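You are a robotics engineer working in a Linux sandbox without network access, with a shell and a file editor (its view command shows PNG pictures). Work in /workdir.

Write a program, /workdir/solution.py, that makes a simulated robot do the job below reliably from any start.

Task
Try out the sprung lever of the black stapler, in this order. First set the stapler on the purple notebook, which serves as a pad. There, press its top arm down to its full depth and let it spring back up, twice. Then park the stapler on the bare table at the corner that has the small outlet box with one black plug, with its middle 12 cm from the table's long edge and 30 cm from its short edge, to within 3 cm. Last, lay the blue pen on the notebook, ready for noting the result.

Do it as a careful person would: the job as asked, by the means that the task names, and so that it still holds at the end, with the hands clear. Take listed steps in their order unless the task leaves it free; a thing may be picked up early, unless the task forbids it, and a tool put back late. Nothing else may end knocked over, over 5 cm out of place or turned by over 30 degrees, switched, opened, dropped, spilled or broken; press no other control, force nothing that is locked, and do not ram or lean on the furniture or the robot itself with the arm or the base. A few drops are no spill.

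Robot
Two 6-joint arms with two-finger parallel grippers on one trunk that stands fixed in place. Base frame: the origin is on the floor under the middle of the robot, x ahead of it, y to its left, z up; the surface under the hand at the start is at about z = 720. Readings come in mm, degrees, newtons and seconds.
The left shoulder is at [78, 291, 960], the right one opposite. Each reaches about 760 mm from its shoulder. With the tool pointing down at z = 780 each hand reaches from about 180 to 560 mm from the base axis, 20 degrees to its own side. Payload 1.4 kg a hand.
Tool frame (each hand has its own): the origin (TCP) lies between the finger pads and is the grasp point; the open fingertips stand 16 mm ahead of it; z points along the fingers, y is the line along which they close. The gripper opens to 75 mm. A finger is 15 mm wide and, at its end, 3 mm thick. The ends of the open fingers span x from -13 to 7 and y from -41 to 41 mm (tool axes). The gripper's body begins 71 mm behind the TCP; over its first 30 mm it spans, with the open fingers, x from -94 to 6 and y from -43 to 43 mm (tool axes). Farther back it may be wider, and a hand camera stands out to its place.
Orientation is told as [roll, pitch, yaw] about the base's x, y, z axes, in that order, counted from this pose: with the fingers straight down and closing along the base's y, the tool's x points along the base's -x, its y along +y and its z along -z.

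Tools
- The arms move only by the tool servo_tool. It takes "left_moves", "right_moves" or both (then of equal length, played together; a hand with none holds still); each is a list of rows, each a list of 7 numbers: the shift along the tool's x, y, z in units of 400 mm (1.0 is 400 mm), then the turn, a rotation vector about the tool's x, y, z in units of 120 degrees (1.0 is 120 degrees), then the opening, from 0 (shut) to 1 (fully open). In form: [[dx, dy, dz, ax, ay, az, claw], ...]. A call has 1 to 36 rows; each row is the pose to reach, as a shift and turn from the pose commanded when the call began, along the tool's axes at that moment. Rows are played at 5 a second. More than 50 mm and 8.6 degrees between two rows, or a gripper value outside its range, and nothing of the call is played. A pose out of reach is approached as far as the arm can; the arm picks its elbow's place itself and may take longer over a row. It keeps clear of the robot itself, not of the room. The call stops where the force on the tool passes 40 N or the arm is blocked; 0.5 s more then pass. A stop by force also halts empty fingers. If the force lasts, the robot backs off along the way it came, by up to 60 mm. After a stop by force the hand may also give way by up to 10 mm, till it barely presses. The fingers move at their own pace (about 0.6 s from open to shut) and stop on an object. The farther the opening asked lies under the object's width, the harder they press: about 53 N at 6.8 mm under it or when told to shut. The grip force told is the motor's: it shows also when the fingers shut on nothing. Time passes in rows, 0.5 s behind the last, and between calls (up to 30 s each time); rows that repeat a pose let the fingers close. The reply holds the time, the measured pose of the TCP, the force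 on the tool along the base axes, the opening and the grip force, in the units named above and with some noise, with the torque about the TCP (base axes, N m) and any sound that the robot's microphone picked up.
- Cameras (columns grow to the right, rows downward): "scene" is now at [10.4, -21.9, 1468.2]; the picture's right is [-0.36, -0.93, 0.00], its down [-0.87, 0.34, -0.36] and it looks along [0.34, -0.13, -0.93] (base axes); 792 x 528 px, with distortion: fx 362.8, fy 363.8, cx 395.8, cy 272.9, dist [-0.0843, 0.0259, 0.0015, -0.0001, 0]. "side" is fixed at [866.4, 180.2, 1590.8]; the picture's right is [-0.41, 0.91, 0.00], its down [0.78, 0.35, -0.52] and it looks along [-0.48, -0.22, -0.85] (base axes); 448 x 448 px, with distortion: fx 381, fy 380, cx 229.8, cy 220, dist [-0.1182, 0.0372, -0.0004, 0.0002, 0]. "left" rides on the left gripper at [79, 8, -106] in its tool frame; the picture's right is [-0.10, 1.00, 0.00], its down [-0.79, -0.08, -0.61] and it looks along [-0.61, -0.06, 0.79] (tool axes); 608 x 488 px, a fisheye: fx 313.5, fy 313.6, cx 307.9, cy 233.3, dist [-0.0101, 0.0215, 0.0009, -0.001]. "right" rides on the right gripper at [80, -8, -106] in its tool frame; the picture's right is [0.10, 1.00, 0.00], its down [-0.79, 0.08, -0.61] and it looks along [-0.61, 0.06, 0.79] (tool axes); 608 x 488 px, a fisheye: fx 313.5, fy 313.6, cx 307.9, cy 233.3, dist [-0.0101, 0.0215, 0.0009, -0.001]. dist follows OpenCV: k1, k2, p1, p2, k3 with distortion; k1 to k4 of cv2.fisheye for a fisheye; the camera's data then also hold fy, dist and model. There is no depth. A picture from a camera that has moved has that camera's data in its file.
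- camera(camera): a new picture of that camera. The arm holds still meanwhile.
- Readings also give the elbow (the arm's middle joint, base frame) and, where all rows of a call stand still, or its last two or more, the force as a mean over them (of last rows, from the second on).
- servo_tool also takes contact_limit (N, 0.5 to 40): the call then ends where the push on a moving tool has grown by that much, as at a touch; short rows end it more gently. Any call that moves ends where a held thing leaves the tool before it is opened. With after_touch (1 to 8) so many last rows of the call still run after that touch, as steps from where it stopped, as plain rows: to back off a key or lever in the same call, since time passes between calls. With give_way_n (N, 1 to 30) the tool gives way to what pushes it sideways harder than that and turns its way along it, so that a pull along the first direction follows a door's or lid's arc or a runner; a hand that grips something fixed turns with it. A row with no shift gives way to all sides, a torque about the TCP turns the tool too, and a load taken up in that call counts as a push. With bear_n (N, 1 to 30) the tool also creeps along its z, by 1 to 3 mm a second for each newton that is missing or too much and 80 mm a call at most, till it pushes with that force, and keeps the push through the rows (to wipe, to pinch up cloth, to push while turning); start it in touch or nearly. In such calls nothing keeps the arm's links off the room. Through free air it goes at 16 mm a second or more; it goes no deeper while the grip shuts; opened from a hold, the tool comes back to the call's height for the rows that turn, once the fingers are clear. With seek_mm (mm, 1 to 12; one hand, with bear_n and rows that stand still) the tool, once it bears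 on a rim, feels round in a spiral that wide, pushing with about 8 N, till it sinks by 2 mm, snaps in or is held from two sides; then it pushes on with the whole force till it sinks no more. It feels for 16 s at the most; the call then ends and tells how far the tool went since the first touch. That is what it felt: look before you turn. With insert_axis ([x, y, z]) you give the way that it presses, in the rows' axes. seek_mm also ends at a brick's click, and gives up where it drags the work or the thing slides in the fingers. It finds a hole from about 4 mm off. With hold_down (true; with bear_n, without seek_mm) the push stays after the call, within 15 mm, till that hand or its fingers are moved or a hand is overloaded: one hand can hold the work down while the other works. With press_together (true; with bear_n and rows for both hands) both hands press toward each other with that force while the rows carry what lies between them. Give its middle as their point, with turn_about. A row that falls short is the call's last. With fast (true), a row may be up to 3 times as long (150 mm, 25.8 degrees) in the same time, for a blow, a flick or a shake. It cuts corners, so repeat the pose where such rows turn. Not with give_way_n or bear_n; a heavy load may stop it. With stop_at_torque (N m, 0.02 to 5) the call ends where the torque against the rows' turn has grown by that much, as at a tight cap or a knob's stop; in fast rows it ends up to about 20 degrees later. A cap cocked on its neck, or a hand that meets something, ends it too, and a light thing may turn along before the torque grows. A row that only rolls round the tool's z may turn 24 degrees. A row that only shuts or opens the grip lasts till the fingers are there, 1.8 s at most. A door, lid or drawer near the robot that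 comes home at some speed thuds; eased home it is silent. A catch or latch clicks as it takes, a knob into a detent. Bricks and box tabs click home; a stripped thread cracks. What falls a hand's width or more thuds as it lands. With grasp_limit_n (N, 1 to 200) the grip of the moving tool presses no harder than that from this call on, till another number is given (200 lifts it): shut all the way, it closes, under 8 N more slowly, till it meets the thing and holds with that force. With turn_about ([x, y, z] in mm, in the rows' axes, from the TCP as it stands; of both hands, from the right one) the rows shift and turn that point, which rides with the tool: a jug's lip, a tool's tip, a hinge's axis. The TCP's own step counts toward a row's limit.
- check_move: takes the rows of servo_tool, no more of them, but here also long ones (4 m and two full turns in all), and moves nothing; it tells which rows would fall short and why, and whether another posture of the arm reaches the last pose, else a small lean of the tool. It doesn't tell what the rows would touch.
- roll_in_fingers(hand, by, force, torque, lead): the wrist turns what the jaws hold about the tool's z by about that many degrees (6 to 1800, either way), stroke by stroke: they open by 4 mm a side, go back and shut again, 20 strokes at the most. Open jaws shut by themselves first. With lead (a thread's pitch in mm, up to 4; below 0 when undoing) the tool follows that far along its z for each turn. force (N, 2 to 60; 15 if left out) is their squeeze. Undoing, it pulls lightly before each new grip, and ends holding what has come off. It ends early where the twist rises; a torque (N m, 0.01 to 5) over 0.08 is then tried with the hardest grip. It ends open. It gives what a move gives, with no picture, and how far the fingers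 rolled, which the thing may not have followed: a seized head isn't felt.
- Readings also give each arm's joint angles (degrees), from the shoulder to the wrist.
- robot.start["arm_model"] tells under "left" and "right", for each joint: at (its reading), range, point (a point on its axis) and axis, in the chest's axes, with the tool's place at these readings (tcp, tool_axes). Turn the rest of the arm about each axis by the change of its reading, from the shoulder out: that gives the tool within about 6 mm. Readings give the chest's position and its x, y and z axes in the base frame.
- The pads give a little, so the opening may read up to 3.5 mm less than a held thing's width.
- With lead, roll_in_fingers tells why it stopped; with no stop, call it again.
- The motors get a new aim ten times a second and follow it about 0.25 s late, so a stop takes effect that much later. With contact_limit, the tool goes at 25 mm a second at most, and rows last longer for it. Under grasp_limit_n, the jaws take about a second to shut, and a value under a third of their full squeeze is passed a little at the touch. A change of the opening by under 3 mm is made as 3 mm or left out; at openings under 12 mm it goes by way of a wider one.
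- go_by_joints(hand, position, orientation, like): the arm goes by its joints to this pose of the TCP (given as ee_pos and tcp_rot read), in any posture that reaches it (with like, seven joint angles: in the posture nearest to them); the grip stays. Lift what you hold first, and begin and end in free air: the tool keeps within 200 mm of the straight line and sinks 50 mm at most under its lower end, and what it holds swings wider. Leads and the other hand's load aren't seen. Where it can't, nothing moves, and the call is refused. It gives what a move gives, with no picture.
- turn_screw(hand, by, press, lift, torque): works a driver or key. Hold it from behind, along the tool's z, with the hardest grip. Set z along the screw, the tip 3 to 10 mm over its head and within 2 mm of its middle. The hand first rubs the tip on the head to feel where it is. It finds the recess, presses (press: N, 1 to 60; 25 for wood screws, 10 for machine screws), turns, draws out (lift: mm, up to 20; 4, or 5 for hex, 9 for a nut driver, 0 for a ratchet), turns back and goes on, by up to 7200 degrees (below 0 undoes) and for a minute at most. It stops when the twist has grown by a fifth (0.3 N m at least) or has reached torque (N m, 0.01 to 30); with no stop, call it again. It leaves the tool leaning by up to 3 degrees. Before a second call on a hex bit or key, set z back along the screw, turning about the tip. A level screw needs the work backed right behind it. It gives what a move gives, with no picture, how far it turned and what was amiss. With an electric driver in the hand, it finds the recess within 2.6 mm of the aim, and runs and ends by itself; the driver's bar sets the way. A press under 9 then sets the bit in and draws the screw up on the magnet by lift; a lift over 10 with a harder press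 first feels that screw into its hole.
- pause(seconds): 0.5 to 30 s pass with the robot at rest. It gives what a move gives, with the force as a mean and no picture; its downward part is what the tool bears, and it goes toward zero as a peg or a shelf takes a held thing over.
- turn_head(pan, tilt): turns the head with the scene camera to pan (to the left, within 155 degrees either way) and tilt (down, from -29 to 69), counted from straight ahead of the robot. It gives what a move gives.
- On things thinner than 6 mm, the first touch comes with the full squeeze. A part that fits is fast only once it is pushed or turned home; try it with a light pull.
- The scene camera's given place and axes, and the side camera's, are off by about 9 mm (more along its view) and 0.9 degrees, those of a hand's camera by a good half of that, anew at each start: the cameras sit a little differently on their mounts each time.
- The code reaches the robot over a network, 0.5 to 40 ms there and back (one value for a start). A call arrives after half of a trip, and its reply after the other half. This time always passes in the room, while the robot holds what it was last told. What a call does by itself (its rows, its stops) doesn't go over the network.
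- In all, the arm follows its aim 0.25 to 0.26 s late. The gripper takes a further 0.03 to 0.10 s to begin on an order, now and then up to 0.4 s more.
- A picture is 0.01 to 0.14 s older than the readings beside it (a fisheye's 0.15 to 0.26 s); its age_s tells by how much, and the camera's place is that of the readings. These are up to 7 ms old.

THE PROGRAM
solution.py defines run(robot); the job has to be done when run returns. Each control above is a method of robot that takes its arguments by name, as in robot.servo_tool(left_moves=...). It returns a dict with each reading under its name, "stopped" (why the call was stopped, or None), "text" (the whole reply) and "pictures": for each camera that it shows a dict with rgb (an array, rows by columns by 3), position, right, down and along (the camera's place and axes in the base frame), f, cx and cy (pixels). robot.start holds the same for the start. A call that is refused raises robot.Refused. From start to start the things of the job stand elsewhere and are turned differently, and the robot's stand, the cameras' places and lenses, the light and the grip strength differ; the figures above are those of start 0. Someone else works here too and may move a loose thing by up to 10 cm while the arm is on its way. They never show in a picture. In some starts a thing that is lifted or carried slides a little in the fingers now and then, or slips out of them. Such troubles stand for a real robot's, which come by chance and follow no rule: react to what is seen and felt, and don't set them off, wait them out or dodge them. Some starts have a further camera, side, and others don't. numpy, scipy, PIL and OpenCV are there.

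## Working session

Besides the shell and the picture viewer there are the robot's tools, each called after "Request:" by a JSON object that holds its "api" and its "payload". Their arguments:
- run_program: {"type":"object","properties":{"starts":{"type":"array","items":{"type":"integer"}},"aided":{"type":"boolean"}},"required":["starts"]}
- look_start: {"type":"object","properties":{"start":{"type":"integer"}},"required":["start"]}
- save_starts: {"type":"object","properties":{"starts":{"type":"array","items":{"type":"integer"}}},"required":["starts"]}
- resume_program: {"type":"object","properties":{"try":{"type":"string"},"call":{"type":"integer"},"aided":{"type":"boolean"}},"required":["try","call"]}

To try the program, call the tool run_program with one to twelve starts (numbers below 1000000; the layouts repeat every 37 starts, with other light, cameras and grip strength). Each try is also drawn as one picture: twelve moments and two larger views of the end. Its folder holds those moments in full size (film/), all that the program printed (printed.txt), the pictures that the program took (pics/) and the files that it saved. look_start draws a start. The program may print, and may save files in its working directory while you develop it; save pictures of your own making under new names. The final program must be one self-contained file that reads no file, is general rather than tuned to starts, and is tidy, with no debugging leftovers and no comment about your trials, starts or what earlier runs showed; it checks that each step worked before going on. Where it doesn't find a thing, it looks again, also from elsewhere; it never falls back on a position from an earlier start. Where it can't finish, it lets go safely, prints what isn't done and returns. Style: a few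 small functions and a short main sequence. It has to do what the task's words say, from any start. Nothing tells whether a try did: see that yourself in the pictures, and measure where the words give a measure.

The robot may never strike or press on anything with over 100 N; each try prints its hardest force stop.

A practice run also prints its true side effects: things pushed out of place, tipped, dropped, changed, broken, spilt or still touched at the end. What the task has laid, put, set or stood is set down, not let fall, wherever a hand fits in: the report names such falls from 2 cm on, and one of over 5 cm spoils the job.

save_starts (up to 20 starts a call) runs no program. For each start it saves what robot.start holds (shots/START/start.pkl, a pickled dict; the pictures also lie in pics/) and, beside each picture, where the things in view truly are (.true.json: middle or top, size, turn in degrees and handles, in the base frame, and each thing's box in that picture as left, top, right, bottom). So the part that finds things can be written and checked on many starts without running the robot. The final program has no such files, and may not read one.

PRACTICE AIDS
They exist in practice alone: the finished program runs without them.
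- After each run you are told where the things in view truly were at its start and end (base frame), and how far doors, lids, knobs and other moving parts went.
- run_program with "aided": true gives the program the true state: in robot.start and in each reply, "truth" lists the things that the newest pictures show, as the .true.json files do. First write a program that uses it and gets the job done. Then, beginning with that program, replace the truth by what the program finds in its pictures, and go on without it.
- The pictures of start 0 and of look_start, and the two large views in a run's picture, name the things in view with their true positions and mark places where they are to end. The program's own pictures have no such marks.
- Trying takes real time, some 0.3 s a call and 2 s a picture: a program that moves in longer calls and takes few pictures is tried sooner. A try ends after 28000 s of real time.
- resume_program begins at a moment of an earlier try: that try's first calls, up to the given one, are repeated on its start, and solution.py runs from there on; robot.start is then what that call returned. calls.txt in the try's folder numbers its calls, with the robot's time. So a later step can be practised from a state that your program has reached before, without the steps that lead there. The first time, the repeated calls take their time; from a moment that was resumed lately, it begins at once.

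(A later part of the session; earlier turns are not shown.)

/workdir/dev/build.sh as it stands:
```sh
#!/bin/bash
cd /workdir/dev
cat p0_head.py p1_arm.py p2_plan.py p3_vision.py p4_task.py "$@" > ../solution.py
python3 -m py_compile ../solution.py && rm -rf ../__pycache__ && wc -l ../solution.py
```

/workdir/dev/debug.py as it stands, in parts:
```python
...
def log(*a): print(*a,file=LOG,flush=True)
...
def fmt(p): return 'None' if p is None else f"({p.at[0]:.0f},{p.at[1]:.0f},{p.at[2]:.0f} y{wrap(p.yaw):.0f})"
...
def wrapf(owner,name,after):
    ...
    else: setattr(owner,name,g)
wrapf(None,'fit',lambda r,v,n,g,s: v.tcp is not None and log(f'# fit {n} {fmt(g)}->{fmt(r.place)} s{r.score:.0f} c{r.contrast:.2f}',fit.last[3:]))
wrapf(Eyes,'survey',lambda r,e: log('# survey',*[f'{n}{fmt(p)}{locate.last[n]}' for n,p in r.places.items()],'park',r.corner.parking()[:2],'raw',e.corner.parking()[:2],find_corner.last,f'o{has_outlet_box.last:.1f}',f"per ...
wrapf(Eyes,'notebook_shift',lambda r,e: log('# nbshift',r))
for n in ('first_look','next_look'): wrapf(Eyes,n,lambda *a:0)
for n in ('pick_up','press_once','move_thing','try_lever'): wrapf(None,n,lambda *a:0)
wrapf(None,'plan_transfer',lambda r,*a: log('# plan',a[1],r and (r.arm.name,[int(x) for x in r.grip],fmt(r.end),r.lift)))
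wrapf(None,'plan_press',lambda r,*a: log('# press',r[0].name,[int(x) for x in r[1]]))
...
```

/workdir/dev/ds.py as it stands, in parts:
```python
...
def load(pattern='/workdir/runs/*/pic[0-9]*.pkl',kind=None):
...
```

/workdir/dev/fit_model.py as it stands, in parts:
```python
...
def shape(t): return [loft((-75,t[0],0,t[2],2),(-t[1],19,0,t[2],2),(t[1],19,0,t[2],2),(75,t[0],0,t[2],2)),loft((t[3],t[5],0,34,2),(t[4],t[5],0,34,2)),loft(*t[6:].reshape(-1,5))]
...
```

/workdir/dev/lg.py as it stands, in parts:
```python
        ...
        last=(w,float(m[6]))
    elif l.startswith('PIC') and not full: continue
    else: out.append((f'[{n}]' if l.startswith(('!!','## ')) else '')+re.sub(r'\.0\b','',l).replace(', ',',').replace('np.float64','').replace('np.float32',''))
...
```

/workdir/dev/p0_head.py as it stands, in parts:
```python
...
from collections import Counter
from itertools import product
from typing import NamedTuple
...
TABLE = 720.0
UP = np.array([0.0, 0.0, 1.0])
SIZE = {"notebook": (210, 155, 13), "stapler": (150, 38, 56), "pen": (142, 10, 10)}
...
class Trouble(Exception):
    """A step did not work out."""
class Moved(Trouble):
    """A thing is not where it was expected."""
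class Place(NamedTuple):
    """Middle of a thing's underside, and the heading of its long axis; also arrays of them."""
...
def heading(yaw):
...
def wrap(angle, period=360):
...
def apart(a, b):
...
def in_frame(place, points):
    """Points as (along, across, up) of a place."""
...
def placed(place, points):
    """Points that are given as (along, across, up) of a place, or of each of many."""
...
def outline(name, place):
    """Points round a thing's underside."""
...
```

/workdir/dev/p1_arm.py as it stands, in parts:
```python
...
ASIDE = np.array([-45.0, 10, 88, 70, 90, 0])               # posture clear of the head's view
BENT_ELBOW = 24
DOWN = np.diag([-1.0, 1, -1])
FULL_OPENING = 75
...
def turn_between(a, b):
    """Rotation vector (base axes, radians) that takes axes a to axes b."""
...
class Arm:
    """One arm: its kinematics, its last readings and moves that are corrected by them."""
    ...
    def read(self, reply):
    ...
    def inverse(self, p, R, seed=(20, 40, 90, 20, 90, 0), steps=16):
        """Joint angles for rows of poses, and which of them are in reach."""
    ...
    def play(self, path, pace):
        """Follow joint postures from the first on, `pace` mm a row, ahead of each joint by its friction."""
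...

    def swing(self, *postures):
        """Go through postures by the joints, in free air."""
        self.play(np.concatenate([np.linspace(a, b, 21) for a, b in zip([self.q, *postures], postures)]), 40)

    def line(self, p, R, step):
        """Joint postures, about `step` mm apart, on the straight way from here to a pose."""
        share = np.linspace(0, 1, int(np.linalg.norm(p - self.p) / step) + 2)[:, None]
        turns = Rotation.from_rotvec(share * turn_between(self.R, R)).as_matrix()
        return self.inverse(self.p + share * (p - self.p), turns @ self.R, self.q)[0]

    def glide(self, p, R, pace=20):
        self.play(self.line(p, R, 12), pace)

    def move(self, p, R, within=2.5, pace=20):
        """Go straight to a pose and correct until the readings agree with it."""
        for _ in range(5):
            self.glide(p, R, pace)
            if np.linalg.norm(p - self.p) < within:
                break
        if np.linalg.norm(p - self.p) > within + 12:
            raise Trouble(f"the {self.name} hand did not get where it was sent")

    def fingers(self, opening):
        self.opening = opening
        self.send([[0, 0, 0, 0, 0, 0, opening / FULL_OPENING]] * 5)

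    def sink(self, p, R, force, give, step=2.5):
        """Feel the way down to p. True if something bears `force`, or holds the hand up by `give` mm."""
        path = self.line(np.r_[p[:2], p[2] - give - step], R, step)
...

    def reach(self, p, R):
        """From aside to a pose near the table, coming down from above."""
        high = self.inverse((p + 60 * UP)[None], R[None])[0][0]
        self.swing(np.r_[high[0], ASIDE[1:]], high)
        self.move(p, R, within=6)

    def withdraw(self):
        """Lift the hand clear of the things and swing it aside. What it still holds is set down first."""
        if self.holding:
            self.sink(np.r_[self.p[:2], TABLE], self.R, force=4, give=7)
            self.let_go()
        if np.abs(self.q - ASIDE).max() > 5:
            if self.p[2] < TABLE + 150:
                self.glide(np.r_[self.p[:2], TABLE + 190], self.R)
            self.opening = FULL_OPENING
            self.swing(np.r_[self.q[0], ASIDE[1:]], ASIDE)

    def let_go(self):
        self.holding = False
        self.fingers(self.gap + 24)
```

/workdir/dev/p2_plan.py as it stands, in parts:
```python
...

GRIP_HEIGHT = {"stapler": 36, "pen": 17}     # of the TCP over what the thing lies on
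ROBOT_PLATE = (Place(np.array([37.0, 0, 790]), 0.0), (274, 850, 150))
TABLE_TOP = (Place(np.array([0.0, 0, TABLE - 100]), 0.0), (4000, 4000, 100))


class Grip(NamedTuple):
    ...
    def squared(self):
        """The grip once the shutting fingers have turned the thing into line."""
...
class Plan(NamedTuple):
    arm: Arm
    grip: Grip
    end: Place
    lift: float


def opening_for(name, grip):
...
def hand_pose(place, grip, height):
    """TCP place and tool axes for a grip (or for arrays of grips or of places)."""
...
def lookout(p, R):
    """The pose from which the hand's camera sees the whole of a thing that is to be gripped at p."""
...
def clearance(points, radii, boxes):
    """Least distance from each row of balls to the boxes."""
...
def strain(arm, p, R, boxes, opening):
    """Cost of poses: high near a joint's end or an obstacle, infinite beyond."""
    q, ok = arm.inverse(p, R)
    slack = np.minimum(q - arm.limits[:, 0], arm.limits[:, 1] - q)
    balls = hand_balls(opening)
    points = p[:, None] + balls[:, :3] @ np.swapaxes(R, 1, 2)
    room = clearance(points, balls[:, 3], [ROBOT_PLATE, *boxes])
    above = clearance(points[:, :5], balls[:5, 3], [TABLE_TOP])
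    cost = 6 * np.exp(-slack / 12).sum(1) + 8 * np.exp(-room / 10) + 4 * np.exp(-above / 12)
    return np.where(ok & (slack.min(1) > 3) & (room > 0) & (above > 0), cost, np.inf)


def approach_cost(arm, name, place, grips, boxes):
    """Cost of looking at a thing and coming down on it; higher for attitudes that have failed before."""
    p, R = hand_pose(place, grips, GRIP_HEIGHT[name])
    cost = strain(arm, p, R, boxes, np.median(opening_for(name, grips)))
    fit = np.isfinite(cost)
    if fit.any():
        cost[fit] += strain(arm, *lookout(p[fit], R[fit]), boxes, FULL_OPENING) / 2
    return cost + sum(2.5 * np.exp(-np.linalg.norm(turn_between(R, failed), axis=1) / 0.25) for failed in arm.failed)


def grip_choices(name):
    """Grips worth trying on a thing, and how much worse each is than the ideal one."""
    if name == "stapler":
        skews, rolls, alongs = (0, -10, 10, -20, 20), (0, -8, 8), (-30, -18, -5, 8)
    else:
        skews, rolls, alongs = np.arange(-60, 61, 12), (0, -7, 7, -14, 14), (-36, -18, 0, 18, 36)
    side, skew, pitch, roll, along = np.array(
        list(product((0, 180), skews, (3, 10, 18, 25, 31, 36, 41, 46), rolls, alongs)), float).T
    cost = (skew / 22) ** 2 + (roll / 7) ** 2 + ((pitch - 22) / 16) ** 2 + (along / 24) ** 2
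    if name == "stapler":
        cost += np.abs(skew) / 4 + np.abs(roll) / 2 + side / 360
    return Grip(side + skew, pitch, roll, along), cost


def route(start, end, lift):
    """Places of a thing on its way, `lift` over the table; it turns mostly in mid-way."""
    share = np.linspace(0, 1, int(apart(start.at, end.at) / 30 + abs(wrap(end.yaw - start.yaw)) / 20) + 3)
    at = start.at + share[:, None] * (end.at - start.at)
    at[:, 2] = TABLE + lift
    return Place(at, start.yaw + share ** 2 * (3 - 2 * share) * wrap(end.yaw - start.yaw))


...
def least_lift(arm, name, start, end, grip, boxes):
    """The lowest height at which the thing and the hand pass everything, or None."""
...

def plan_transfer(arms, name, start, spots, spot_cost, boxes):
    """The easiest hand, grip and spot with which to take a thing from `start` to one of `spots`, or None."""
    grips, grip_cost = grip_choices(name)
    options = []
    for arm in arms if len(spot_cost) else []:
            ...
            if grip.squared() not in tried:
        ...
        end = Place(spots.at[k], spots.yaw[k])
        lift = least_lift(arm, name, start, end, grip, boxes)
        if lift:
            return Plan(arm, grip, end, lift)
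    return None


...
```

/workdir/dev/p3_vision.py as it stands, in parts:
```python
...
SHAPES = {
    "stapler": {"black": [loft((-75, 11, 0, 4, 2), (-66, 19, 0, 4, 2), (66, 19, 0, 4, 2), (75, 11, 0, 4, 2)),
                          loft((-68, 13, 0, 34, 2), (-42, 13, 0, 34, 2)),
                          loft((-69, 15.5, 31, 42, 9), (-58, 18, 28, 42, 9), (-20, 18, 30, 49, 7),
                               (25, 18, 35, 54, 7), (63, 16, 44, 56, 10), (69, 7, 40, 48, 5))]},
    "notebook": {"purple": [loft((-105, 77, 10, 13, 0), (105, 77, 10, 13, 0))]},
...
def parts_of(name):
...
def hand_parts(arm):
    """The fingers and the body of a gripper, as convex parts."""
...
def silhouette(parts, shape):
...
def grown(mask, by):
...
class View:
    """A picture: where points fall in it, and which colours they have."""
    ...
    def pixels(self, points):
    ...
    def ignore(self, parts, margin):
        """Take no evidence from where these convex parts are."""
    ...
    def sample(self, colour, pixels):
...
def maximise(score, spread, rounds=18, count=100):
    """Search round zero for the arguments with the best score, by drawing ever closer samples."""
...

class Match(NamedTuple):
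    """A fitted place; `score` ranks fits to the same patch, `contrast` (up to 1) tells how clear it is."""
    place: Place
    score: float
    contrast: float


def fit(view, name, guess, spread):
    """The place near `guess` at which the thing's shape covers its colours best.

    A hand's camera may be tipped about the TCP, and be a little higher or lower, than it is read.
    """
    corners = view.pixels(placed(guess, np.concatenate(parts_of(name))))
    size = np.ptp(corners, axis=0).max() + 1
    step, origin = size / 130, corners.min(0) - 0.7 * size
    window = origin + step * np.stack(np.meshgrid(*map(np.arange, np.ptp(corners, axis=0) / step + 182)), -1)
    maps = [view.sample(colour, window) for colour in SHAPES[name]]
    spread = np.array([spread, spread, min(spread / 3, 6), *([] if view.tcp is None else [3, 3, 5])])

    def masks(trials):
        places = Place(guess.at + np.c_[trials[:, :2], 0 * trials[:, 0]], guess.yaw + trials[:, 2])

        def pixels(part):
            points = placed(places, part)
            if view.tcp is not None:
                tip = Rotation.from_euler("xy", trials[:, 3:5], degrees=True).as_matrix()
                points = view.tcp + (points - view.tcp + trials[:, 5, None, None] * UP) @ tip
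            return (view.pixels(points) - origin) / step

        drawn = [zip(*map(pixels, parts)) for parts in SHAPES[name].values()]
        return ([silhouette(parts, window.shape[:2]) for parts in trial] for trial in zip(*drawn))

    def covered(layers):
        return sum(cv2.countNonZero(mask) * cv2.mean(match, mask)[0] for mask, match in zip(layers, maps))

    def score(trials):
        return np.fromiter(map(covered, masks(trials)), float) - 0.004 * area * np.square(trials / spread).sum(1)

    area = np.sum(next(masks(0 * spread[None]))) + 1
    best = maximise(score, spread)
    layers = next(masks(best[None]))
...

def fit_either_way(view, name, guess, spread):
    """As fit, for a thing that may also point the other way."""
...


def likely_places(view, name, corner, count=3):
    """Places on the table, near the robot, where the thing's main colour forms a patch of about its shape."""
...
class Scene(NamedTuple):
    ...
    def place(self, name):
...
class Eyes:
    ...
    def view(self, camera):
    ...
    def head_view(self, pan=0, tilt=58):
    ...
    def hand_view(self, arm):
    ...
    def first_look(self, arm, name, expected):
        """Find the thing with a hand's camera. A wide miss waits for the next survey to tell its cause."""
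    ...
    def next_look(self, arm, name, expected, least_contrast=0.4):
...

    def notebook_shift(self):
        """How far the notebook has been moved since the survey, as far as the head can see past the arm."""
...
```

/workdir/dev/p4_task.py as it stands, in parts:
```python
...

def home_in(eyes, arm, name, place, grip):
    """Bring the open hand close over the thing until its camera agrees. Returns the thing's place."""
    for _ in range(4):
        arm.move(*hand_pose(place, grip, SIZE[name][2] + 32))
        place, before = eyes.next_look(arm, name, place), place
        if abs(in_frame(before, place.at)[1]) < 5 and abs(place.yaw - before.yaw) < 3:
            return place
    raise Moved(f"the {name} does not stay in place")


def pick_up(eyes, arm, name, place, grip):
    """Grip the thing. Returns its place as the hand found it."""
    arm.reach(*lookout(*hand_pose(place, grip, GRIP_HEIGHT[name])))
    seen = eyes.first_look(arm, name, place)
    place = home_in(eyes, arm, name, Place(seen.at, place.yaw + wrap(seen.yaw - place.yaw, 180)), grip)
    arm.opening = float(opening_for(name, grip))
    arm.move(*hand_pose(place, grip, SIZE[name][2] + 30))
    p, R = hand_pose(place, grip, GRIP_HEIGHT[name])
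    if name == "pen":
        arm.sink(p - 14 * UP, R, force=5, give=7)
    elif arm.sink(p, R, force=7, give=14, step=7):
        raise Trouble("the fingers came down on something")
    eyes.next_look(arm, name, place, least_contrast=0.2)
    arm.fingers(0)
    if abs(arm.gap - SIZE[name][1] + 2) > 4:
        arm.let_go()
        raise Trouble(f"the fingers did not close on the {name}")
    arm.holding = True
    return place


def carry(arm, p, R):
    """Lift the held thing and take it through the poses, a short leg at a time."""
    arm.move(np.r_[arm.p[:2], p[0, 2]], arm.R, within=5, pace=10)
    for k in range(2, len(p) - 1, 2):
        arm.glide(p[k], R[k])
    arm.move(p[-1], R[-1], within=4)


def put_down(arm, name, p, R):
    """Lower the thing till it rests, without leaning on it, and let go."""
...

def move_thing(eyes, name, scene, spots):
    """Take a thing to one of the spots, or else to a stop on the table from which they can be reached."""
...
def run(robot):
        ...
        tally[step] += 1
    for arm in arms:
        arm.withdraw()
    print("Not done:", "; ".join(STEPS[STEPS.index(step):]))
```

```bash
cd /workdir/dev; cat ds.py; grep "^# " ../runs/013_start23/log.txt | cut -c1-170 | head -12; python3 - <<'EOF'
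import pickle,cv2,numpy as np
ims=[pickle.load(open(f'/workdir/runs/013_start23/v{k:03d}.pkl','rb'))['cam']['rgb'] for k in (1,2,3,4,5,9)]
im=np.vstack([np.hstack(ims[:3]),np.hstack(ims[3:])]); cv2.imwrite('/tmp/a.png',cv2.resize(im,None,fx=.6,fy=.6,interpolation=cv2.INTER_AREA)[...,::-1])
EOF
```

```text
import pickle,glob,numpy as np
def load(pattern='/workdir/runs/*/pic[0-9]*.pkl',kind=None):
    out=[]
    for f in sorted(glob.glob(pattern)):
        d=pickle.load(open(f,'rb')); d['file']=f.replace('/workdir/runs/','')
        if kind is None or d['kind'] in kind: out.append(d)
    return out
def true_place(known,n):
    x=known[n]; return np.array([*x['centre'][:2],x['centre'][2]-{'stapler':16,'notebook':6,'pen':5}[n]],float),x['yaw']+{'stapler':180,'notebook':90,'pen':0}[n]
def sheet(ims,cols,path,w=None):
    import cv2
    if w: ims=[cv2.resize(i,w,interpolation=cv2.INTER_AREA) for i in ims]
    ims=list(ims)+[np.zeros_like(ims[0])]*(-len(ims)%cols)
    cv2.imwrite(path,np.vstack([np.hstack(ims[i:i+cols]) for i in range(0,len(ims),cols)])[...,::-1])
# open [556.9 -18.6 755.6] gap 62.0 centre-tcp (along,across,up) [ -8.   -6.7 -19.6] yaw -135.0 tilt 0 [720.0, 752.0] -0.0
# shut [555.9 -19.1 753.1] gap 33.6 centre-tcp (along,across,up) [ -6.2  -7.8 -17.1] yaw -135.0 tilt 0 [720.0, 752.0] 0.2
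# lift [554.5 -19.6 785.3] gap 33.6 centre-tcp (along,across,up) [ -7.   -7.7 -19.3] yaw -135.0 tilt 1 [749.0, 783.0] -0.0
# leg1 [513.7 -39.6 789.8] gap 33.6 centre-tcp (along,across,up) [ -5.7  -7.6 -18.8] yaw -135.0 tilt 0 [755.0, 787.0] -0.0
# leg2 [476.  -59.2 792.9] gap 35.2 centre-tcp (along,across,up) [  5.9  -8.2 -49.9] yaw -136.0 tilt 5 [720.0, 766.0] -0.0
# leg3 [430.8 -85.8 791.7] gap 35.2 centre-tcp (along,across,up) [  6.4  -6.6 -49.7] yaw -135.0 tilt 5 [720.0, 765.0] -0.0
# leg2 [462.  -69.8 784.5] gap 35.0 centre-tcp (along,across,up) [  2.8  -5.8 -48.5] yaw -136.0 tilt 1 [720.0, 753.0] 0.3
# leg1 [514.3 -41.2 786.9] gap 35.0 centre-tcp (along,across,up) [  3.6  -7.4 -49.9] yaw -136.0 tilt 1 [720.0, 755.0] -0.0
# leg0 [554.9 -20.7 788. ] gap 35.0 centre-tcp (along,across,up) [  2.7  -5.9 -50. ] yaw -135.0 tilt 1 [720.0, 756.0] -0.0
# leg1 [521.6 -35.7 790.5] gap 35.0 centre-tcp (along,across,up) [  3.6  -8.3 -50.5] yaw -135.0 tilt 3 [720.0, 759.0] -0.0
# leg2 [471.3 -62.1 787.4] gap 35.0 centre-tcp (along,across,up) [  3.4  -7.5 -50.4] yaw -135.0 tilt 1 [720.0, 755.0] -0.0
# leg3 [429.  -85.6 787.1] gap 35.0 centre-tcp (along,across,up) [  4.1  -7.3 -50.1] yaw -136.0 tilt 1 [720.0, 755.0] -0.0
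```

View /tmp/a.png

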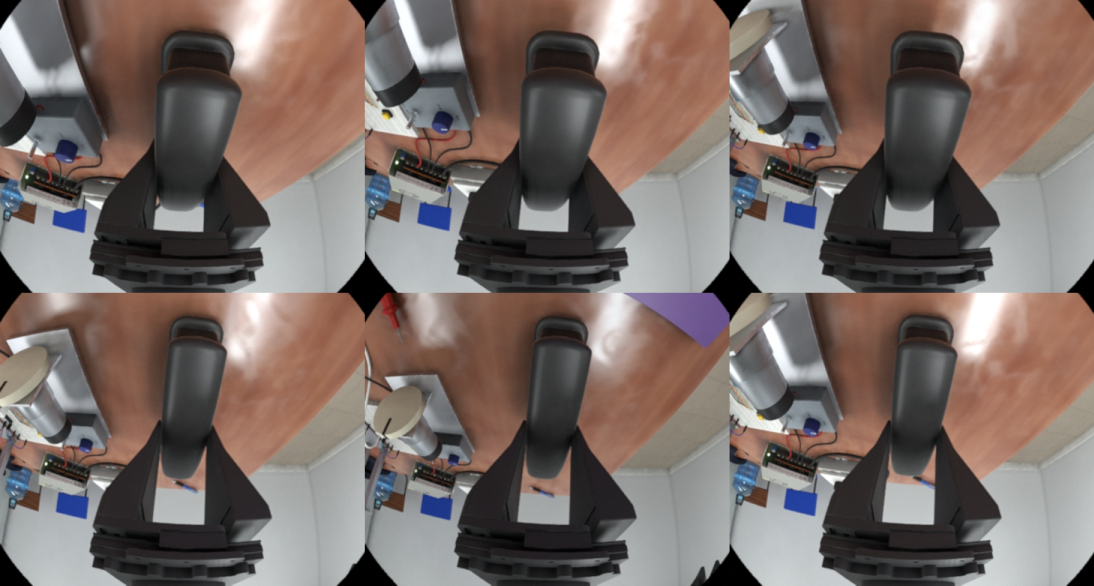

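```bash
cd /workdir/dev; python3 - <<'EOF'
import re
s=open('p3_vision.py').read()
old=s[s.index('class Match(NamedTuple)'):s.index('def fit_either_way')]
new='''class Match(NamedTuple):
    """A fitted place; `score` ranks fits to the same patch, `contrast` (up to 1) tells how clear it is."""
    place: Place
    middle: np.ndarray
    score: float
    contrast: float


def fit(view, name, guess, spread, height_spread=5):
    """The place near `guess` at which the thing's shape covers its colours best.

    A hand's camera may be tipped about the TCP, and be a little higher or lower, than it is read;
    the match's `middle` is where the thing appears with all that in it.
    """
    corners = view.pixels(placed(guess, np.concatenate(parts_of(name))))
    size = np.ptp(corners, axis=0).max() + 1
    step, origin = size / 130, corners.min(0) - 0.7 * size
    window = origin + step * np.stack(np.meshgrid(*map(np.arange, np.ptp(corners, axis=0) / step + 182)), -1)
    maps = [view.sample(colour, window) for colour in SHAPES[name]]
    spread = np.array([spread, spread, min(spread / 3, 6), *([] if view.tcp is None else [3, 3, height_spread])])

    def posed(part, trials):
        points = placed(Place(guess.at + np.c_[trials[:, :2], 0 * trials[:, 0]], guess.yaw + trials[:, 2]), part)
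        if view.tcp is None:
            return points
        tip = Rotation.from_euler("xy", trials[:, 3:5], degrees=True).as_matrix()
        return view.tcp + (points - view.tcp + trials[:, 5, None, None] * UP) @ tip

    def masks(trials):
        drawn = [zip(*((view.pixels(posed(part, trials)) - origin) / step for part in parts))
                 for parts in SHAPES[name].values()]
        return ([silhouette(parts, window.shape[:2]) for parts in trial] for trial in zip(*drawn))

    def covered(layers):
        return sum(cv2.countNonZero(mask) * cv2.mean(match, mask)[0] for mask, match in zip(layers, maps))

    def score(trials):
        return np.fromiter(map(covered, masks(trials)), float) - 0.004 * area * np.square(trials / spread).sum(1)

    area = np.sum(next(masks(0 * spread[None]))) + 1
    best = maximise(score, spread)
    layers = next(masks(best[None]))
    rims = [grown(mask, 9) - grown(mask, 3) for mask in layers]
    contrast = covered(layers) / (np.sum(layers) + 1) - covered(rims) / (np.sum(rims) + 1)
    fit.last = best
    return Match(Place(guess.at + [*best[:2], 0], guess.yaw + best[2]),
                 posed(SIZE[name][2] / 2 * UP[None], best[None])[0, 0], score(best[None])[0] * step ** 2, contrast / 2)


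'''
open('p3_vision.py','w').write(s.replace(old,new))
EOF
cat > t_held.py <<'EOF'
import sys,glob,pickle,time; exec(open('p0_head.py').read()+open('p1_arm.py').read()+open('p2_plan.py').read()+open('p3_vision.py').read())
np.set_printoptions(precision=1,suppress=True,linewidth=160)
from types import SimpleNamespace as NS
D=[pickle.load(open(f,'rb')) for f in sorted(glob.glob('/workdir/runs/013_start23/v*.pkl'))]
def V(d):
    v=View(d['cam']); v.tcp=d['p']; v.ignore(hand_parts(NS(p=d['p'],R=d['R'],gap=d['gap'])),10); return v
d0=D[1]; s=d0['known']['stapler']; pl=Place(np.array([*s['centre'][:2],720.]),s['yaw']+180)
for hs in (10,15,25):
  ref=fit(V(d0),'stapler',pl,6,hs); r=(ref.middle-d0['p'])@d0['R']; print('ref',fit.last,ref.contrast)
  t0=(np.array(s['centre'])-d0['p'])
  for d in D[2:12]:
    g=Place(ref.place.at+d['p']-d0['p'],ref.place.yaw); t=time.time()
    m=fit(V(d),'stapler',g,6,hs)
    print(hs,((m.middle-d['p'])@d['R']-r)@d['R'].T,'true',np.array(d['known']['stapler']['centre'])-d['p']-t0,fit.last,round(m.contrast,2),round(time.time()-t,1))
EOF
python3 t_held.py
```

```text
ref [ 1.3 13.  -0.8 -0.6  0.8 14.5] 0.564262128283294
10 [ 0.2  0.9 -0.7] true [-0.6 -0.5 -2.2] [ 0.3  0.8  0.3 -0.2  1.1 13.8] 0.57 0.3
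10 [ 0.3  0.8 -1. ] true [ 0.2  0.5 -1.7] [ 0.3  0.7  0.3 -0.4  1.5 13.4] 0.57 0.3
10 [  7.7   7.8 -27.5] true [  8.9   8.1 -32.8] [  6.2   6.2  -0.   -4.5   3.7 -14.2] 0.62 0.2
10 [  7.5   8.  -28.7] true [  8.1   9.7 -32.6] [  6.3   6.8   0.2  -3.2   2.9 -15.2] 0.61 0.3
10 [  6.5   7.2 -30.4] true [  4.9   7.7 -31.4] [  6.4   6.3  -0.9  -2.5   1.2 -16.7] 0.61 0.3
10 [  7.    7.  -29.4] true [  6.6   7.1 -32.8] [  5.9   6.   -0.4  -2.6   2.7 -15.7] 0.65 0.3
10 [  7.3   7.2 -29.7] true [  5.    7.6 -32.9] [  6.    6.2   0.2  -2.5   3.1 -16. ] 0.66 0.3
10 [  7.9   7.4 -28.5] true [  7.3   6.6 -33.4] [  6.4   6.1   0.4  -2.9   3.2 -14.8] 0.66 0.3
10 [  7.4   7.5 -30.5] true [  6.6   7.  -33.3] [  6.2   6.6   0.2  -2.2   2.7 -16.7] 0.64 0.3
10 [  7.    7.4 -30.2] true [  6.9   7.5 -33. ] [  6.1   6.7  -0.1  -1.7   2.4 -16.3] 0.62 0.2
ref [ 1.2 12.8 -0.9 -0.8  0.9 14.8] 0.5620823582302237
15 [ 0.5  0.7 -0.7] true [-0.6 -0.5 -2.2] [ 0.5  0.7  0.  -0.4  1.1 14.1] 0.57 0.3
15 [ 0.2  0.9 -1. ] true [ 0.2  0.5 -1.7] [ 0.3  0.9  0.5 -0.6  1.7 13.8] 0.57 0.2
15 [  8.    8.4 -28.9] true [  8.9   8.1 -32.8] [  6.4   6.9  -0.1  -3.9   3.7 -15.3] 0.62 0.2
15 [  8.5   8.8 -31.1] true [  8.1   9.7 -32.6] [  6.9   7.4   0.2  -3.3   3.3 -17.4] 0.62 0.2
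15 [  6.6   7.8 -31.9] true [  4.9   7.7 -31.4] [  6.3   6.8  -0.6  -2.7   1.7 -18. ] 0.61 0.3
15 [  7.4   7.9 -31.1] true [  6.6   7.1 -32.8] [  6.    6.8  -0.   -2.5   3.  -17.1] 0.66 0.4
15 [  7.5   7.4 -30.2] true [  5.    7.6 -32.9] [  6.1   6.4   0.2  -2.5   3.1 -16.2] 0.66 0.3
15 [  8.3   7.8 -29.9] true [  7.3   6.6 -33.4] [  6.5   6.5   0.3  -3.    3.6 -16. ] 0.66 0.3
15 [  7.7   7.7 -31.4] true [  6.6   7.  -33.3] [  6.5   6.7   0.2  -2.3   2.6 -17.3] 0.64 0.3
15 [  7.8   8.1 -32.1] true [  6.9   7.5 -33. ] [  6.8   7.1  -0.4  -2.3   2.4 -18. ] 0.63 0.3
ref [ 1.  12.8 -0.7 -0.9  0.7 15. ] 0.5605384451988102
25 [ 0.5  1.1 -0.9] true [-0.6 -0.5 -2.2] [ 0.6  1.   0.2 -0.2  1.1 14.1] 0.57 0.3
25 [ 0.2  0.9 -1. ] true [ 0.2  0.5 -1.7] [ 0.3  0.8  0.4 -0.7  1.9 14. ] 0.57 0.3
25 [  8.7   9.1 -30.5] true [  8.9   8.1 -32.8] [  7.    7.5  -0.2  -3.7   3.8 -16.8] 0.63 0.3
25 [  8.6   9.  -31.5] true [  8.1   9.7 -32.6] [  7.1   7.6   0.   -3.2   3.2 -17.6] 0.62 0.3
25 [  7.    8.1 -32.3] true [  4.9   7.7 -31.4] [  6.6   6.9  -0.7  -3.    1.8 -18.2] 0.62 0.3
25 [  7.5   7.9 -31.5] true [  6.6   7.1 -32.8] [  6.3   6.8  -0.2  -2.4   2.8 -17.3] 0.66 0.3
25 [  7.7   7.4 -30.7] true [  5.    7.6 -32.9] [  6.3   6.4  -0.   -2.4   3.  -16.5] 0.66 0.3
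25 [  8.6   8.  -30.5] true [  7.3   6.6 -33.4] [  6.8   6.8   0.1  -2.6   3.5 -16.4] 0.67 0.3
25 [  7.9   7.9 -32. ] true [  6.6   7.  -33.3] [  6.9   6.9   0.1  -2.4   2.4 -17.8] 0.64 0.3
25 [  7.9   8.3 -32.6] true [  6.9   7.5 -33. ] [  6.8   7.3  -0.4  -2.    2.4 -18.4] 0.63 0.3
```

```bash
cd /workdir/dev; cat > x_short.py <<'EOF'

def run(robot):
    arm = Arm(robot, "right")
    def go(tag, rows):
        r = robot.servo_tool(right_moves=rows); arm.read(r)
        print(tag, r["t"], arm.p, arm.q, "stopped:", r["stopped"], "|", r["text"].split("head pan")[1][18:400].replace("\n", " / "))
    go("out", [[-k * 20 / 400, 0, 0, 0, 0, 0, 1] for k in range(1, 31)])
    go("still", [[0, 0, 0, 0, 0, 0, 1]] * 3)
    go("back", [[k * 20 / 400, 0, 0, 0, 0, 0, 1] for k in range(1, 6)])
    go("back", [[k * 20 / 400, 0, 0, 0, 0, 0, 1] for k in range(1, 6)])
    go("toleft", [[0, k * 20 / 400, 0, 0, 0, 0, 1] for k in range(1, 25)])
    go("right", [[0, -k * 20 / 400, 0, 0, 0, 0, 1] for k in range(1, 6)])
EOF
./build.sh debug.py x_short.py
```

```text
1025 ../solution.py
```

Request:
{"api": "run_program", "payload": {"starts": [0]}}

```text
start 0: the program ran to its end; ended at 10 s after 6 calls; force stops 0; side effects: none; picture: runs/015_start0/film.png
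truly, at the start (base frame, mm): stapler middle [637.0, -5.0, 736.0], turned -135.0 degrees; notebook middle [322.0, -165.0, 726.0], turned 124.0 degrees; stapler arm middle [636.0, -6.0, 761.0], turned to -0.0 degrees (shut 0.0, open 9.0); table front edge top [202.0, -357.0, 720.0], turned -135.0 degrees; pen middle [708.0, 161.0, 725.0], turned 175.0 degrees; test probe middle [526.0, -257.0, 726.0], turned -135.0 degrees; printed wheel middle [615.0, -194.0, 760.0], turned to 0.0 degrees (shut 0.0, open 360.0); long link middle [408.0, -436.0, 728.0], turned -127.0 degrees; red meter lead middle [477.0, -428.0, 726.0]; USB cable middle [625.0, -312.0, 735.0]; motor test rig middle [666.0, -143.0, 751.0], turned -135.0 degrees; insulated screwdriver middle [255.0, -514.0, 726.0], turned 135.0 degrees; USB plug middle [707.0, -209.0, 752.0], turned -141.0 degrees; speed knob middle [701.0, -90.0, 752.0], turned to 0.0 degrees (shut 0.0, open 270.0); meter dial middle [668.0, -379.0, 755.0], turned to 0.0 degrees (shut 0.0, open 270.0); short link middle [281.0, -551.0, 728.0], turned -155.0 degrees
truly, at the end (base frame, mm): stapler middle [637.0, -5.0, 736.0], turned -135.0 degrees; notebook middle [322.0, -165.0, 726.0], turned 124.0 degrees; stapler arm middle [636.0, -6.0, 761.0], turned to -0.0 degrees (shut 0.0, open 9.0); table front edge top [202.0, -357.0, 720.0], turned -135.0 degrees; pen middle [708.0, 161.0, 725.0], turned 175.0 degrees; test probe middle [526.0, -257.0, 726.0], turned -135.0 degrees; printed wheel middle [615.0, -194.0, 760.0], turned to 0.0 degrees (shut 0.0, open 360.0); long link middle [408.0, -436.0, 728.0], turned -127.0 degrees; motor test rig middle [666.0, -143.0, 751.0], turned -135.0 degrees; red meter lead middle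 [477.0, -428.0, 726.0]
truly, parts that move: stapler arm turns from 0 (shut) to 9 (open) degrees: -0 at the start, -0 to -0 on the way, -0 at the end; printed wheel turns from 0 (shut) to 360 (open) degrees: 0 at the start, 0 to 0 on the way, 0 at the end; speed knob turns from 0 (shut) to 270 (open) degrees: 0 at the start, 0 to 0 on the way, 0 at the end; meter dial turns from 0 (shut) to 270 (open) degrees: 0 at the start, 0 to 0 on the way, 0 at the end
out 2.0 [ 481.7 -175.7  937.3] [14.8 50.8 41.  85.7 89.8 14.9] stopped: None | .8]
still 3.1 [ 481.8 -175.7  937.4] [14.8 50.9 40.8 85.7 89.8 14.9] stopped: None | .8]
back 4.6 [ 375.5 -179.4  934.3] [18.4 24.4 85.3 70.4 89.8 18.3] stopped: None | .8]
back 6.1 [ 276.  -178.7  937.4] [ 24.8   4.2 110.1  65.8  89.6  24.7] stopped: None | .8]
toleft 8.6 [275.1   9.5 941.2] [49.9 29.1 76.8 73.4 89.7 49.8] stopped: None | .8]
right 10.1 [272.  -83.7 934. ] [40.1 14.4 98.8 66.7 89.9 40.2] stopped: None | .8]
```

```bash
cd /workdir/dev; cat t_plan.py; cat common.py | head -40
```

```text
import sys,time,types
from common import start,truth,table
exec(open('p0_head.py').read()+open('p1_arm.py').read()+open('p2_plan.py').read())
np.set_printoptions(precision=0,suppress=True,linewidth=160)
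def world(i):
    d=truth(i);C,u,n=table(i)
    W={k:Place(np.array([*d[k]['centre'][:2],720.]),d[k]['yaw']+o) for k,o in (('stapler',180),('notebook',90),('pen',0))}
    return W,Corner(np.r_[C,720],-np.r_[u,0],-np.r_[n,0])
def show(p,W,name):
    if p is None: return 'NONE'
    q=p.arm.inverse(*[a[None] for a in hand_pose(W[name],p.grip,GRIP_HEIGHT[name])])[0][0]
    return f"{p.arm.name[0]} {','.join(str(int(x)) for x in p.grip)} e{q[2]:.0f} y{p.end.yaw:.0f} l{p.lift}"
if __name__=='__main__':
  for i in range(27):
    rb=types.SimpleNamespace(start=start(i)); arms=[Arm(rb,'left'),Arm(rb,'right')]
    W,co=world(i); t=time.time()
    bx=lambda n:[(W[k],SIZE[k]) for k in W if k!=n]
    a=plan_transfer(arms,'stapler',W['stapler'],*spots_on_notebook('stapler',W['notebook'],co),bx('stapler')); s=show(a,W,'stapler')
    if a: W['stapler']=a.end
    b=plan_transfer(arms,'stapler',W['stapler'],*spots_on_table('stapler',co.parking(),(0,10),co,bx('stapler')),bx('stapler')); s+=' | '+show(b,W,'stapler')
    if b: W['stapler']=b.end
    c=plan_transfer(arms,'pen',W['pen'],*spots_on_notebook('pen',W['notebook'],co),bx('pen')); s+=' | '+show(c,W,'pen')
    print(i,s,f'{time.time()-t:.0f}s',flush=True)
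import pickle,json,glob,numpy as np
from scipy.spatial.transform import Rotation as Rot
def start(i): return pickle.load(open(f'/workdir/shots/{i}/start.pkl','rb'))
def truth(i):
    d={}
    for f in glob.glob(f'/workdir/shots/{i}/pics/*.true.json'):
        for t in json.load(open(f))['things']: d[t['name']]=t
    return d
def table(i):
    d=truth(i)
    yaw=np.radians(d['stapler']['yaw']+180); u=np.array([np.cos(yaw),np.sin(yaw)]); n=np.array([-u[1],u[0]])
    if 'table front edge' in d: c=np.array(d['table front edge']['top'][:2])
    else:
        c=np.array(d['speed knob']['centre'][:2])-541.7*u+164*n
    return c+850*u+125*n,u,n
```

```bash
cd /workdir/dev; python3 - <<'EOF'
def sub(path, a, b, new):
    s=open(path).read(); i=s.index(a); j=s.index(b,i) if b else len(s)
    open(path,'w').write(s[:i]+new+s[j:])
def rep(path, a, b):
    s=open(path).read(); assert s.count(a)==1,(a,s.count(a)); open(path,'w').write(s.replace(a,b))
# ---- arm
rep('p1_arm.py','BENT_ELBOW = 24','BENT_ELBOW = 23                                            # straighter, its friction reads as a great force')
sub('p1_arm.py','    def swing(self','    def fingers(self','''    def swing(self, *postures):
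        """Go through postures by the joints, in free air."""
        self.play(np.concatenate([np.linspace(a, b, 21) for a, b in zip([self.q, *postures], postures)]), 40)
        if np.abs(self.q - postures[-1]).max() > 12:
            raise Trouble(f"the {self.name} arm did not get through its swing")

    def line(self, p, R, step):
        """Joint postures, about `step` mm apart, on the straight way to a pose as far as it is in reach."""
        share = np.linspace(0, 1, int(np.linalg.norm(p - self.p) / step) + 2)[1:, None]
        turns = Rotation.from_rotvec(share * turn_between(self.R, R)).as_matrix()
        q, ok = self.inverse(self.p + share * (p - self.p), turns @ self.R, self.q)
        return np.r_[[self.q], q[np.logical_and.accumulate(ok)]]

    def glide(self, p, R, pace=20):
        path = self.line(p, R, 12)
        if len(path) > 1:
            self.play(path, pace)

    def move(self, p, R, within=2.5, pace=20):
        """Go straight to a pose and correct until the readings agree with it, but don't insist."""
        misses = []
        while len(misses) < 4 and sum(misses[1:]) < 7 and min(misses, default=within) >= within:
            self.glide(p, R, pace)
            misses.append(np.linalg.norm(p - self.p))
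        if misses[-1] > within + 12:
            raise Trouble(f"the {self.name} hand did not get where it was sent")

''')
sub('p1_arm.py','    def reach(self','    def let_go(self','''    def reach(self, p, R):
        """From aside to a pose near the table, coming down from the shoulder."""
        high = self.inverse(p[None], R[None])[0][0] - [0, 8, 0, 0, 0, 0]
        self.swing(np.r_[high[0], ASIDE[1:]], high)
        self.move(p, R, within=6)

    def withdraw(self):
        """Lift the hand clear of the things and swing it aside. What it still holds is set down first."""
        if self.holding:
            self.sink(np.r_[self.p[:2], TABLE], self.R, force=4, give=7)
            self.let_go()
        if np.abs(self.q - ASIDE).max() > 6:
            if self.p[2] < TABLE + 110:
                self.glide(np.r_[self.p[:2], TABLE + 130], self.R)
            self.opening = FULL_OPENING
            self.swing(np.r_[self.q[0], ASIDE[1:]], ASIDE)

''')
# ---- planning
rep('p2_plan.py','''    end: Place
    lift: float
''','''    end: Place
    p: np.ndarray
    R: np.ndarray
''')
rep('p2_plan.py','(slack.min(1) > 3)','(slack.min(1) > 6)')
sub('p2_plan.py','def approach_cost','def grip_choices','''def approach_cost(arm, name, place, grips, boxes):
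    """Cost of looking at a thing and coming down on it; higher for attitudes that have failed before."""
    p, R = hand_pose(place, grips, GRIP_HEIGHT[name])
    cost = strain(arm, p, R, boxes, np.median(opening_for(name, grips)))
    for above in (p + HOVER[name] * UP, lookout(p, R)[0]):
        left = np.isfinite(cost)
        if left.any():
            cost[left] += strain(arm, above[left], R[left], boxes, FULL_OPENING) / 3
    return cost + sum(2.5 * np.exp(-np.linalg.norm(turn_between(R, failed), axis=1) / 0.25) for failed in arm.failed)


''')
rep('p2_plan.py','''GRIP_HEIGHT = {"stapler": 36, "pen": 17}     # of the TCP over what the thing lies on
''','''GRIP_HEIGHT = {"stapler": 36, "pen": 17}     # of the TCP over what the thing lies on
HOVER = {"stapler": 52, "pen": 27}           # over the grip, for the last look
LIFTS = np.array([32, 43, 60, 86, 110])      # of a carried thing over the table
''')
sub('p2_plan.py','def route(','def plan_transfer','''def turned_into_line(place, grip):
    """Where a thing lies once the fingers have shut on it."""
    yaw = place.yaw + wrap(grip.turn, 180)
    return Place(place.at + grip.along * (heading(place.yaw) - heading(yaw)), yaw)


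def route(arm, name, start, end, grip, boxes):
    """The hand's poses that carry a thing straight, and as low as lets it pass everything; or None."""
    start = turned_into_line(start, grip)
    turn = wrap(end.yaw - start.yaw)
    share = np.linspace(0, 1, int(max(apart(start.at, end.at) / 35, abs(turn) / 15)) + 3)
    ground = (start.at + share[:, None] * (end.at - start.at)) * [1, 1, 0] + TABLE * UP
    yaws = start.yaw + share ** 2 * (3 - 2 * share) * turn
    levelling = grip.squared()._replace(roll=grip.roll * (1 - share))
    padded = [(place, np.add(size, (24, 24, 8))) for place, size in boxes]

    def passing(lifts):
        way = Place(ground + np.multiply.outer(lifts, UP), yaws)
        poses = hand_pose(way, levelling, GRIP_HEIGHT[name])
        free = clearance(outline(name, way), 0, padded) > 20
        return poses, free & np.isfinite(strain(arm, *poses, padded, SIZE[name][1]))

    least = LIFTS[np.argmax([passing(lift)[1] for lift in LIFTS], 0)]
    poses, free = passing(maximum_filter1d(least, 3))
    return poses if free.all() else None


''')
rep('p2_plan.py','''        lift = least_lift(arm, name, start, end, grip, boxes)
        if lift:
            return Plan(arm, grip, end, lift)
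''','''        poses = route(arm, name, start, end, grip, boxes)
        if poses:
            return Plan(arm, grip, end, *poses)
''')
rep('p0_head.py','from scipy.spatial','from scipy.ndimage import maximum_filter1d\nfrom scipy.spatial')
# ---- task
sub('p4_task.py','def home_in','def move_thing','''def home_in(eyes, arm, name, place, grip):
    """Bring the open hand close over the thing until its camera agrees. Returns the thing's place."""
    for _ in range(4):
        arm.move(*hand_pose(place, grip, GRIP_HEIGHT[name] + HOVER[name]))
        place, before = eyes.next_look(arm, name, place), place
        if abs(in_frame(before, place.at)[1]) < 5 and abs(place.yaw - before.yaw) < 3:
            return place
    raise Moved(f"the {name} does not stay in place")


def pick_up(eyes, arm, name, place, grip):
    """Grip the thing. Returns where it then lies."""
    arm.reach(*lookout(*hand_pose(place, grip, GRIP_HEIGHT[name])))
    seen = eyes.first_look(arm, name, place)
    place = home_in(eyes, arm, name, Place(seen.at, place.yaw + wrap(seen.yaw - place.yaw, 180)), grip)
    p, R = hand_pose(place, grip, GRIP_HEIGHT[name])
    arm.opening = float(opening_for(name, grip))
    arm.move(p + (HOVER[name] - 2) * UP, R)
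    if name == "pen":
        arm.sink(p - 14 * UP, R, force=5, give=7)
    elif arm.sink(p, R, force=7, give=14, step=7):
        raise Trouble("the fingers came down on something")
    eyes.next_look(arm, name, place, least_contrast=0.2)
    arm.fingers(0)
    if abs(arm.gap - SIZE[name][1] + 2) > 4:
        arm.let_go()
        raise Trouble(f"the fingers did not close on the {name}")
    arm.holding = True
    return turned_into_line(place, grip)


class Load:
    """A thing in a hand. The stapler may slide down in the fingers; the hand's camera tells how far."""

    def __init__(self, eyes, arm, name, place):
        self.eyes, self.arm, self.name = eyes, arm, name
        self.at, self.axis = (place.at - arm.p) @ arm.R, heading(place.yaw) @ arm.R
        self.first, self.slide = None, np.zeros(3)
        self.check()

    def check(self):
        if self.name == "stapler":
            p, R = self.arm.p, self.arm.R
            guess = Place(p + R @ self.at, np.degrees(np.arctan2(R[1] @ self.axis, R[0] @ self.axis)))
            match = fit(self.eyes.hand_view(self.arm), self.name, guess, 8, height_spread=18)
            middle = (match.middle - p) @ R
            self.first = middle if self.first is None else self.first
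            if match.contrast > 0.3:
                slide = R @ (middle - self.first)
                self.slide = slide * (slide[2] < -5)

    def carry(self, p, R):
        """Lift the thing and take it through the hand's poses, making up for its slide after each."""
        for k in range(len(p)):
            height = p[max(k - 1, 0):k + 1, 2].min() - self.slide[2]
            if self.arm.p[2] < height - 10:
                self.arm.move(np.r_[self.arm.p[:2], height], self.arm.R, within=5, pace=10)
            if k:
                self.arm.glide(p[k] - self.slide, R[k])
            self.check()
        self.arm.move(p[-1] - self.slide, R[-1], within=4)

    def put_down(self, p, R):
        """Lower the thing till it rests, without leaning on it, and let go."""
        self.arm.move(p - self.slide + 16 * UP, R, pace=10)
        self.check()
        beyond, give = (1, 8) if self.name == "stapler" else (10, 5)
        self.arm.sink(p - self.slide - beyond * UP, R, force=3.5, give=give, step=2)
        self.arm.let_go()


def transfer(eyes, name, scene, plan):
    """Take a thing to the planned spot; back to where it was if the way is barred or the notebook gone."""
    arm, grip, end, p, R = plan
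    planned, planned_R = hand_pose(scene.place(name), grip, GRIP_HEIGHT[name])
    try:
        load = Load(eyes, arm, name, pick_up(eyes, arm, name, scene.place(name), grip))
        taken, offset = (arm.p, arm.R), arm.p - planned
        load.carry(p + offset, R)
        if end.at[2] > TABLE:
            eyes.check_notebook()
    except Trouble as trouble:
        if not isinstance(trouble, Moved):
            arm.failed.append(planned_R)
        if arm.holding:
            gone = np.argmin(apart(p + offset, arm.p))
            load.carry((p + offset)[gone::-1], R[gone::-1])
            load.put_down(*taken)
        raise
    load.put_down(np.r_[p[-1, :2], end.at[2] + GRIP_HEIGHT[name]] + offset, R[-1])


''')
sub('p3_vision.py','    def notebook_shift',None,'''    def check_notebook(self):
        """See that the notebook lies as at the survey, as far as the head can see past the arm."""
        view, before = self.head_view(), self.seen["notebook"]
        stayed = fit(view, "notebook", before, 3)
        now = fit(view, "notebook", next(likely_places(view, "notebook", self.corner)), 25)
        if now.contrast > 0.3 and now.score > 1.15 * stayed.score and apart(now.place.at, before.at) > 25:
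            raise Moved("the notebook has been moved")


''')
rep('p4_task.py','''    for arm in arms:
        arm.withdraw()
    print("Not''','''    for arm in arms * 2:
        with suppress(Trouble, robot.Refused):
            arm.withdraw()
    print("Not''')
rep('p0_head.py','from itertools','from contextlib import suppress\nfrom itertools')
rep('debug.py',"wrapf(Eyes,'notebook_shift',lambda r,e: log('# nbshift',r))","wrapf(Eyes,'check_notebook',lambda r,e:0)\nwrapf(Load,'check',lambda r,l: l.slide.any() and log('# slide',l.slide))")
rep('debug.py',"fmt(r.end),r.lift)","fmt(r.end),(r.p[:,2]-720-GRIP_HEIGHT[a[1]]).astype(int))")
rep('debug.py',"lambda r,v,n,g,s: v.tcp is not None and log(f'# fit {n}","lambda r,v,n,g,s: (v.tcp is not None or sys._getframe(2).f_code.co_name=='check_notebook') and log(f'#{\"h\" if sys._getframe(2).f_code.co_name==\"check\" else \"\"} fit {n}")
rep('t_plan.py',"l{p.lift}","l{int(p.p[:,2].max()-720-GRIP_HEIGHT[name])} m{p.arm.inverse(p.p,p.R)[0][:,2].min():.0f}")
EOF
python3 t_plan.py
```

```text
0 r 0,41,0,-18 e48 y60 l43 m47 | r 0,36,0,-5 e151 y36 l43 m45 | l 168,41,0,18 e42 y72 l86 m41 3s
1 r 0,25,0,-5 e77 y60 l43 m76 | l 180,36,0,8 e67 y108 l43 m61 | l -12,41,0,-18 e55 y-108 l86 m55 5s
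2 r 0,18,0,8 e75 y48 l43 m73 | r 10,18,0,8 e148 y48 l43 m51 | l 168,36,0,36 e76 y84 l86 m53 4s
3 r 0,36,0,-5 e52 y84 l43 m51 | l 180,25,0,8 e87 y168 l43 m68 | l 168,31,0,0 e59 y168 l86 m57 5s
4 r 0,25,0,-5 e65 y60 l43 m64 | l 180,31,0,8 e64 y120 l43 m59 | l 12,36,0,-18 e49 y-108 l86 m48 4s
5 r 0,25,0,-5 e85 y72 l43 m83 | l 180,41,0,8 e52 y84 l43 m50 | l 12,36,0,0 e75 y-84 l86 m50 4s
6 l 180,18,0,-5 e129 y60 l43 m99 | l 180,18,0,-5 e100 y108 l43 m99 | l 0,18,0,0 e126 y12 l86 m101 5s
7 r 0,25,0,-5 e62 y48 l43 m60 | r 0,18,0,8 e144 y48 l43 m51 | l 192,41,0,18 e66 y108 l86 m43 3s
8 r 0,25,0,-5 e73 y108 l43 m72 | l 180,25,0,-5 e71 y108 l43 m69 | l -12,36,-7,0 e54 y-60 l86 m53 5s
9 r 0,31,0,-18 e69 y48 l43 m67 | r 0,36,0,-5 e143 y48 l43 m51 | l 0,25,0,0 e86 y12 l86 m63 6s
10 r 0,25,0,-5 e70 y60 l43 m69 | l 180,31,0,8 e67 y96 l43 m65 | l 180,31,0,0 e79 y72 l86 m72 5s
11 r 0,18,0,8 e63 y24 l43 m61 | r 20,25,0,8 e147 y36 l43 m36 | l 168,46,0,36 e39 y120 l86 m40 3s
12 r 0,18,0,-5 e95 y-36 l43 m93 | r 0,18,0,8 e139 y-24 l43 m44 | l 0,36,0,0 e78 y-60 l86 m51 6s
13 r 0,25,0,-5 e63 y-48 l43 m61 | r 0,18,0,8 e144 y36 l43 m52 | l 12,41,0,-18 e56 y-60 l86 m55 4s
14 r 0,25,0,-5 e79 y48 l43 m77 | r 0,25,0,8 e141 y48 l43 m44 | l 180,31,0,0 e74 y84 l86 m70 6s
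15 r 0,25,0,-5 e81 y48 l43 m79 | l 180,31,0,-5 e72 y120 l43 m68 | l -36,41,0,18 e52 y-108 l86 m52 5s
16 r 0,25,0,-5 e77 y96 l43 m75 | l 180,25,0,8 e81 y132 l43 m79 | l 168,31,0,0 e64 y108 l86 m64 6s
17 r 0,18,0,-5 e72 y48 l43 m70 | l 180,31,0,8 e55 y84 l43 m53 | l 0,31,0,0 e83 y-96 l86 m77 5s
18 r 0,25,0,-5 e68 y60 l43 m67 | l 180,25,0,-5 e84 y96 l43 m80 | l 204,36,7,0 e53 y96 l86 m52 5s
19 r 0,18,0,8 e79 y-72 l43 m77 | r 0,18,0,8 e153 y12 l43 m51 | l 24,36,0,0 e59 y-72 l86 m50 6s
20 r 0,41,0,-18 e51 y48 l43 m50 | r 0,36,0,-5 e138 y48 l43 m50 | l -12,31,0,0 e56 y24 l86 m55 4s
21 r 0,36,0,-5 e51 y-36 l43 m50 | l -10,25,0,8 e74 y-36 l43 m61 | l 0,31,0,0 e59 y-24 l86 m59 4s
22 r 0,25,0,-5 e75 y48 l43 m73 | r 0,31,0,-5 e140 y48 l43 m61 | l 12,41,0,-18 e47 y-96 l86 m47 5s
23 r 0,31,0,-5 e69 y96 l43 m67 | l 180,31,0,8 e77 y96 l43 m68 | l 48,46,7,18 e35 y-84 l86 m35 4s
24 r 0,41,0,-18 e46 y84 l43 m45 | r 0,25,0,-5 e136 y48 l43 m53 | l -12,36,0,0 e57 y-60 l86 m57 4s
25 r 0,31,0,-5 e66 y36 l43 m64 | r 0,41,0,8 e154 y36 l43 m50 | l 168,41,-7,18 e47 y144 l86 m47 4s
26 r 0,10,0,8 e68 y60 l43 m65 | l 180,31,0,8 e70 y120 l43 m68 | l 168,31,0,0 e71 y60 l86 m67 5s
```

```bash
cd /workdir/dev; ./build.sh debug.py; python3 - <<'EOF'
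s=open('lg.py').read()
s=s.replace("    elif l.startswith('PIC') and not full: continue","    elif l.startswith(('PIC','#h')) and not full: continue")
open('lg.py','w').write(s)
EOF
```

```text
1039 ../solution.py
```

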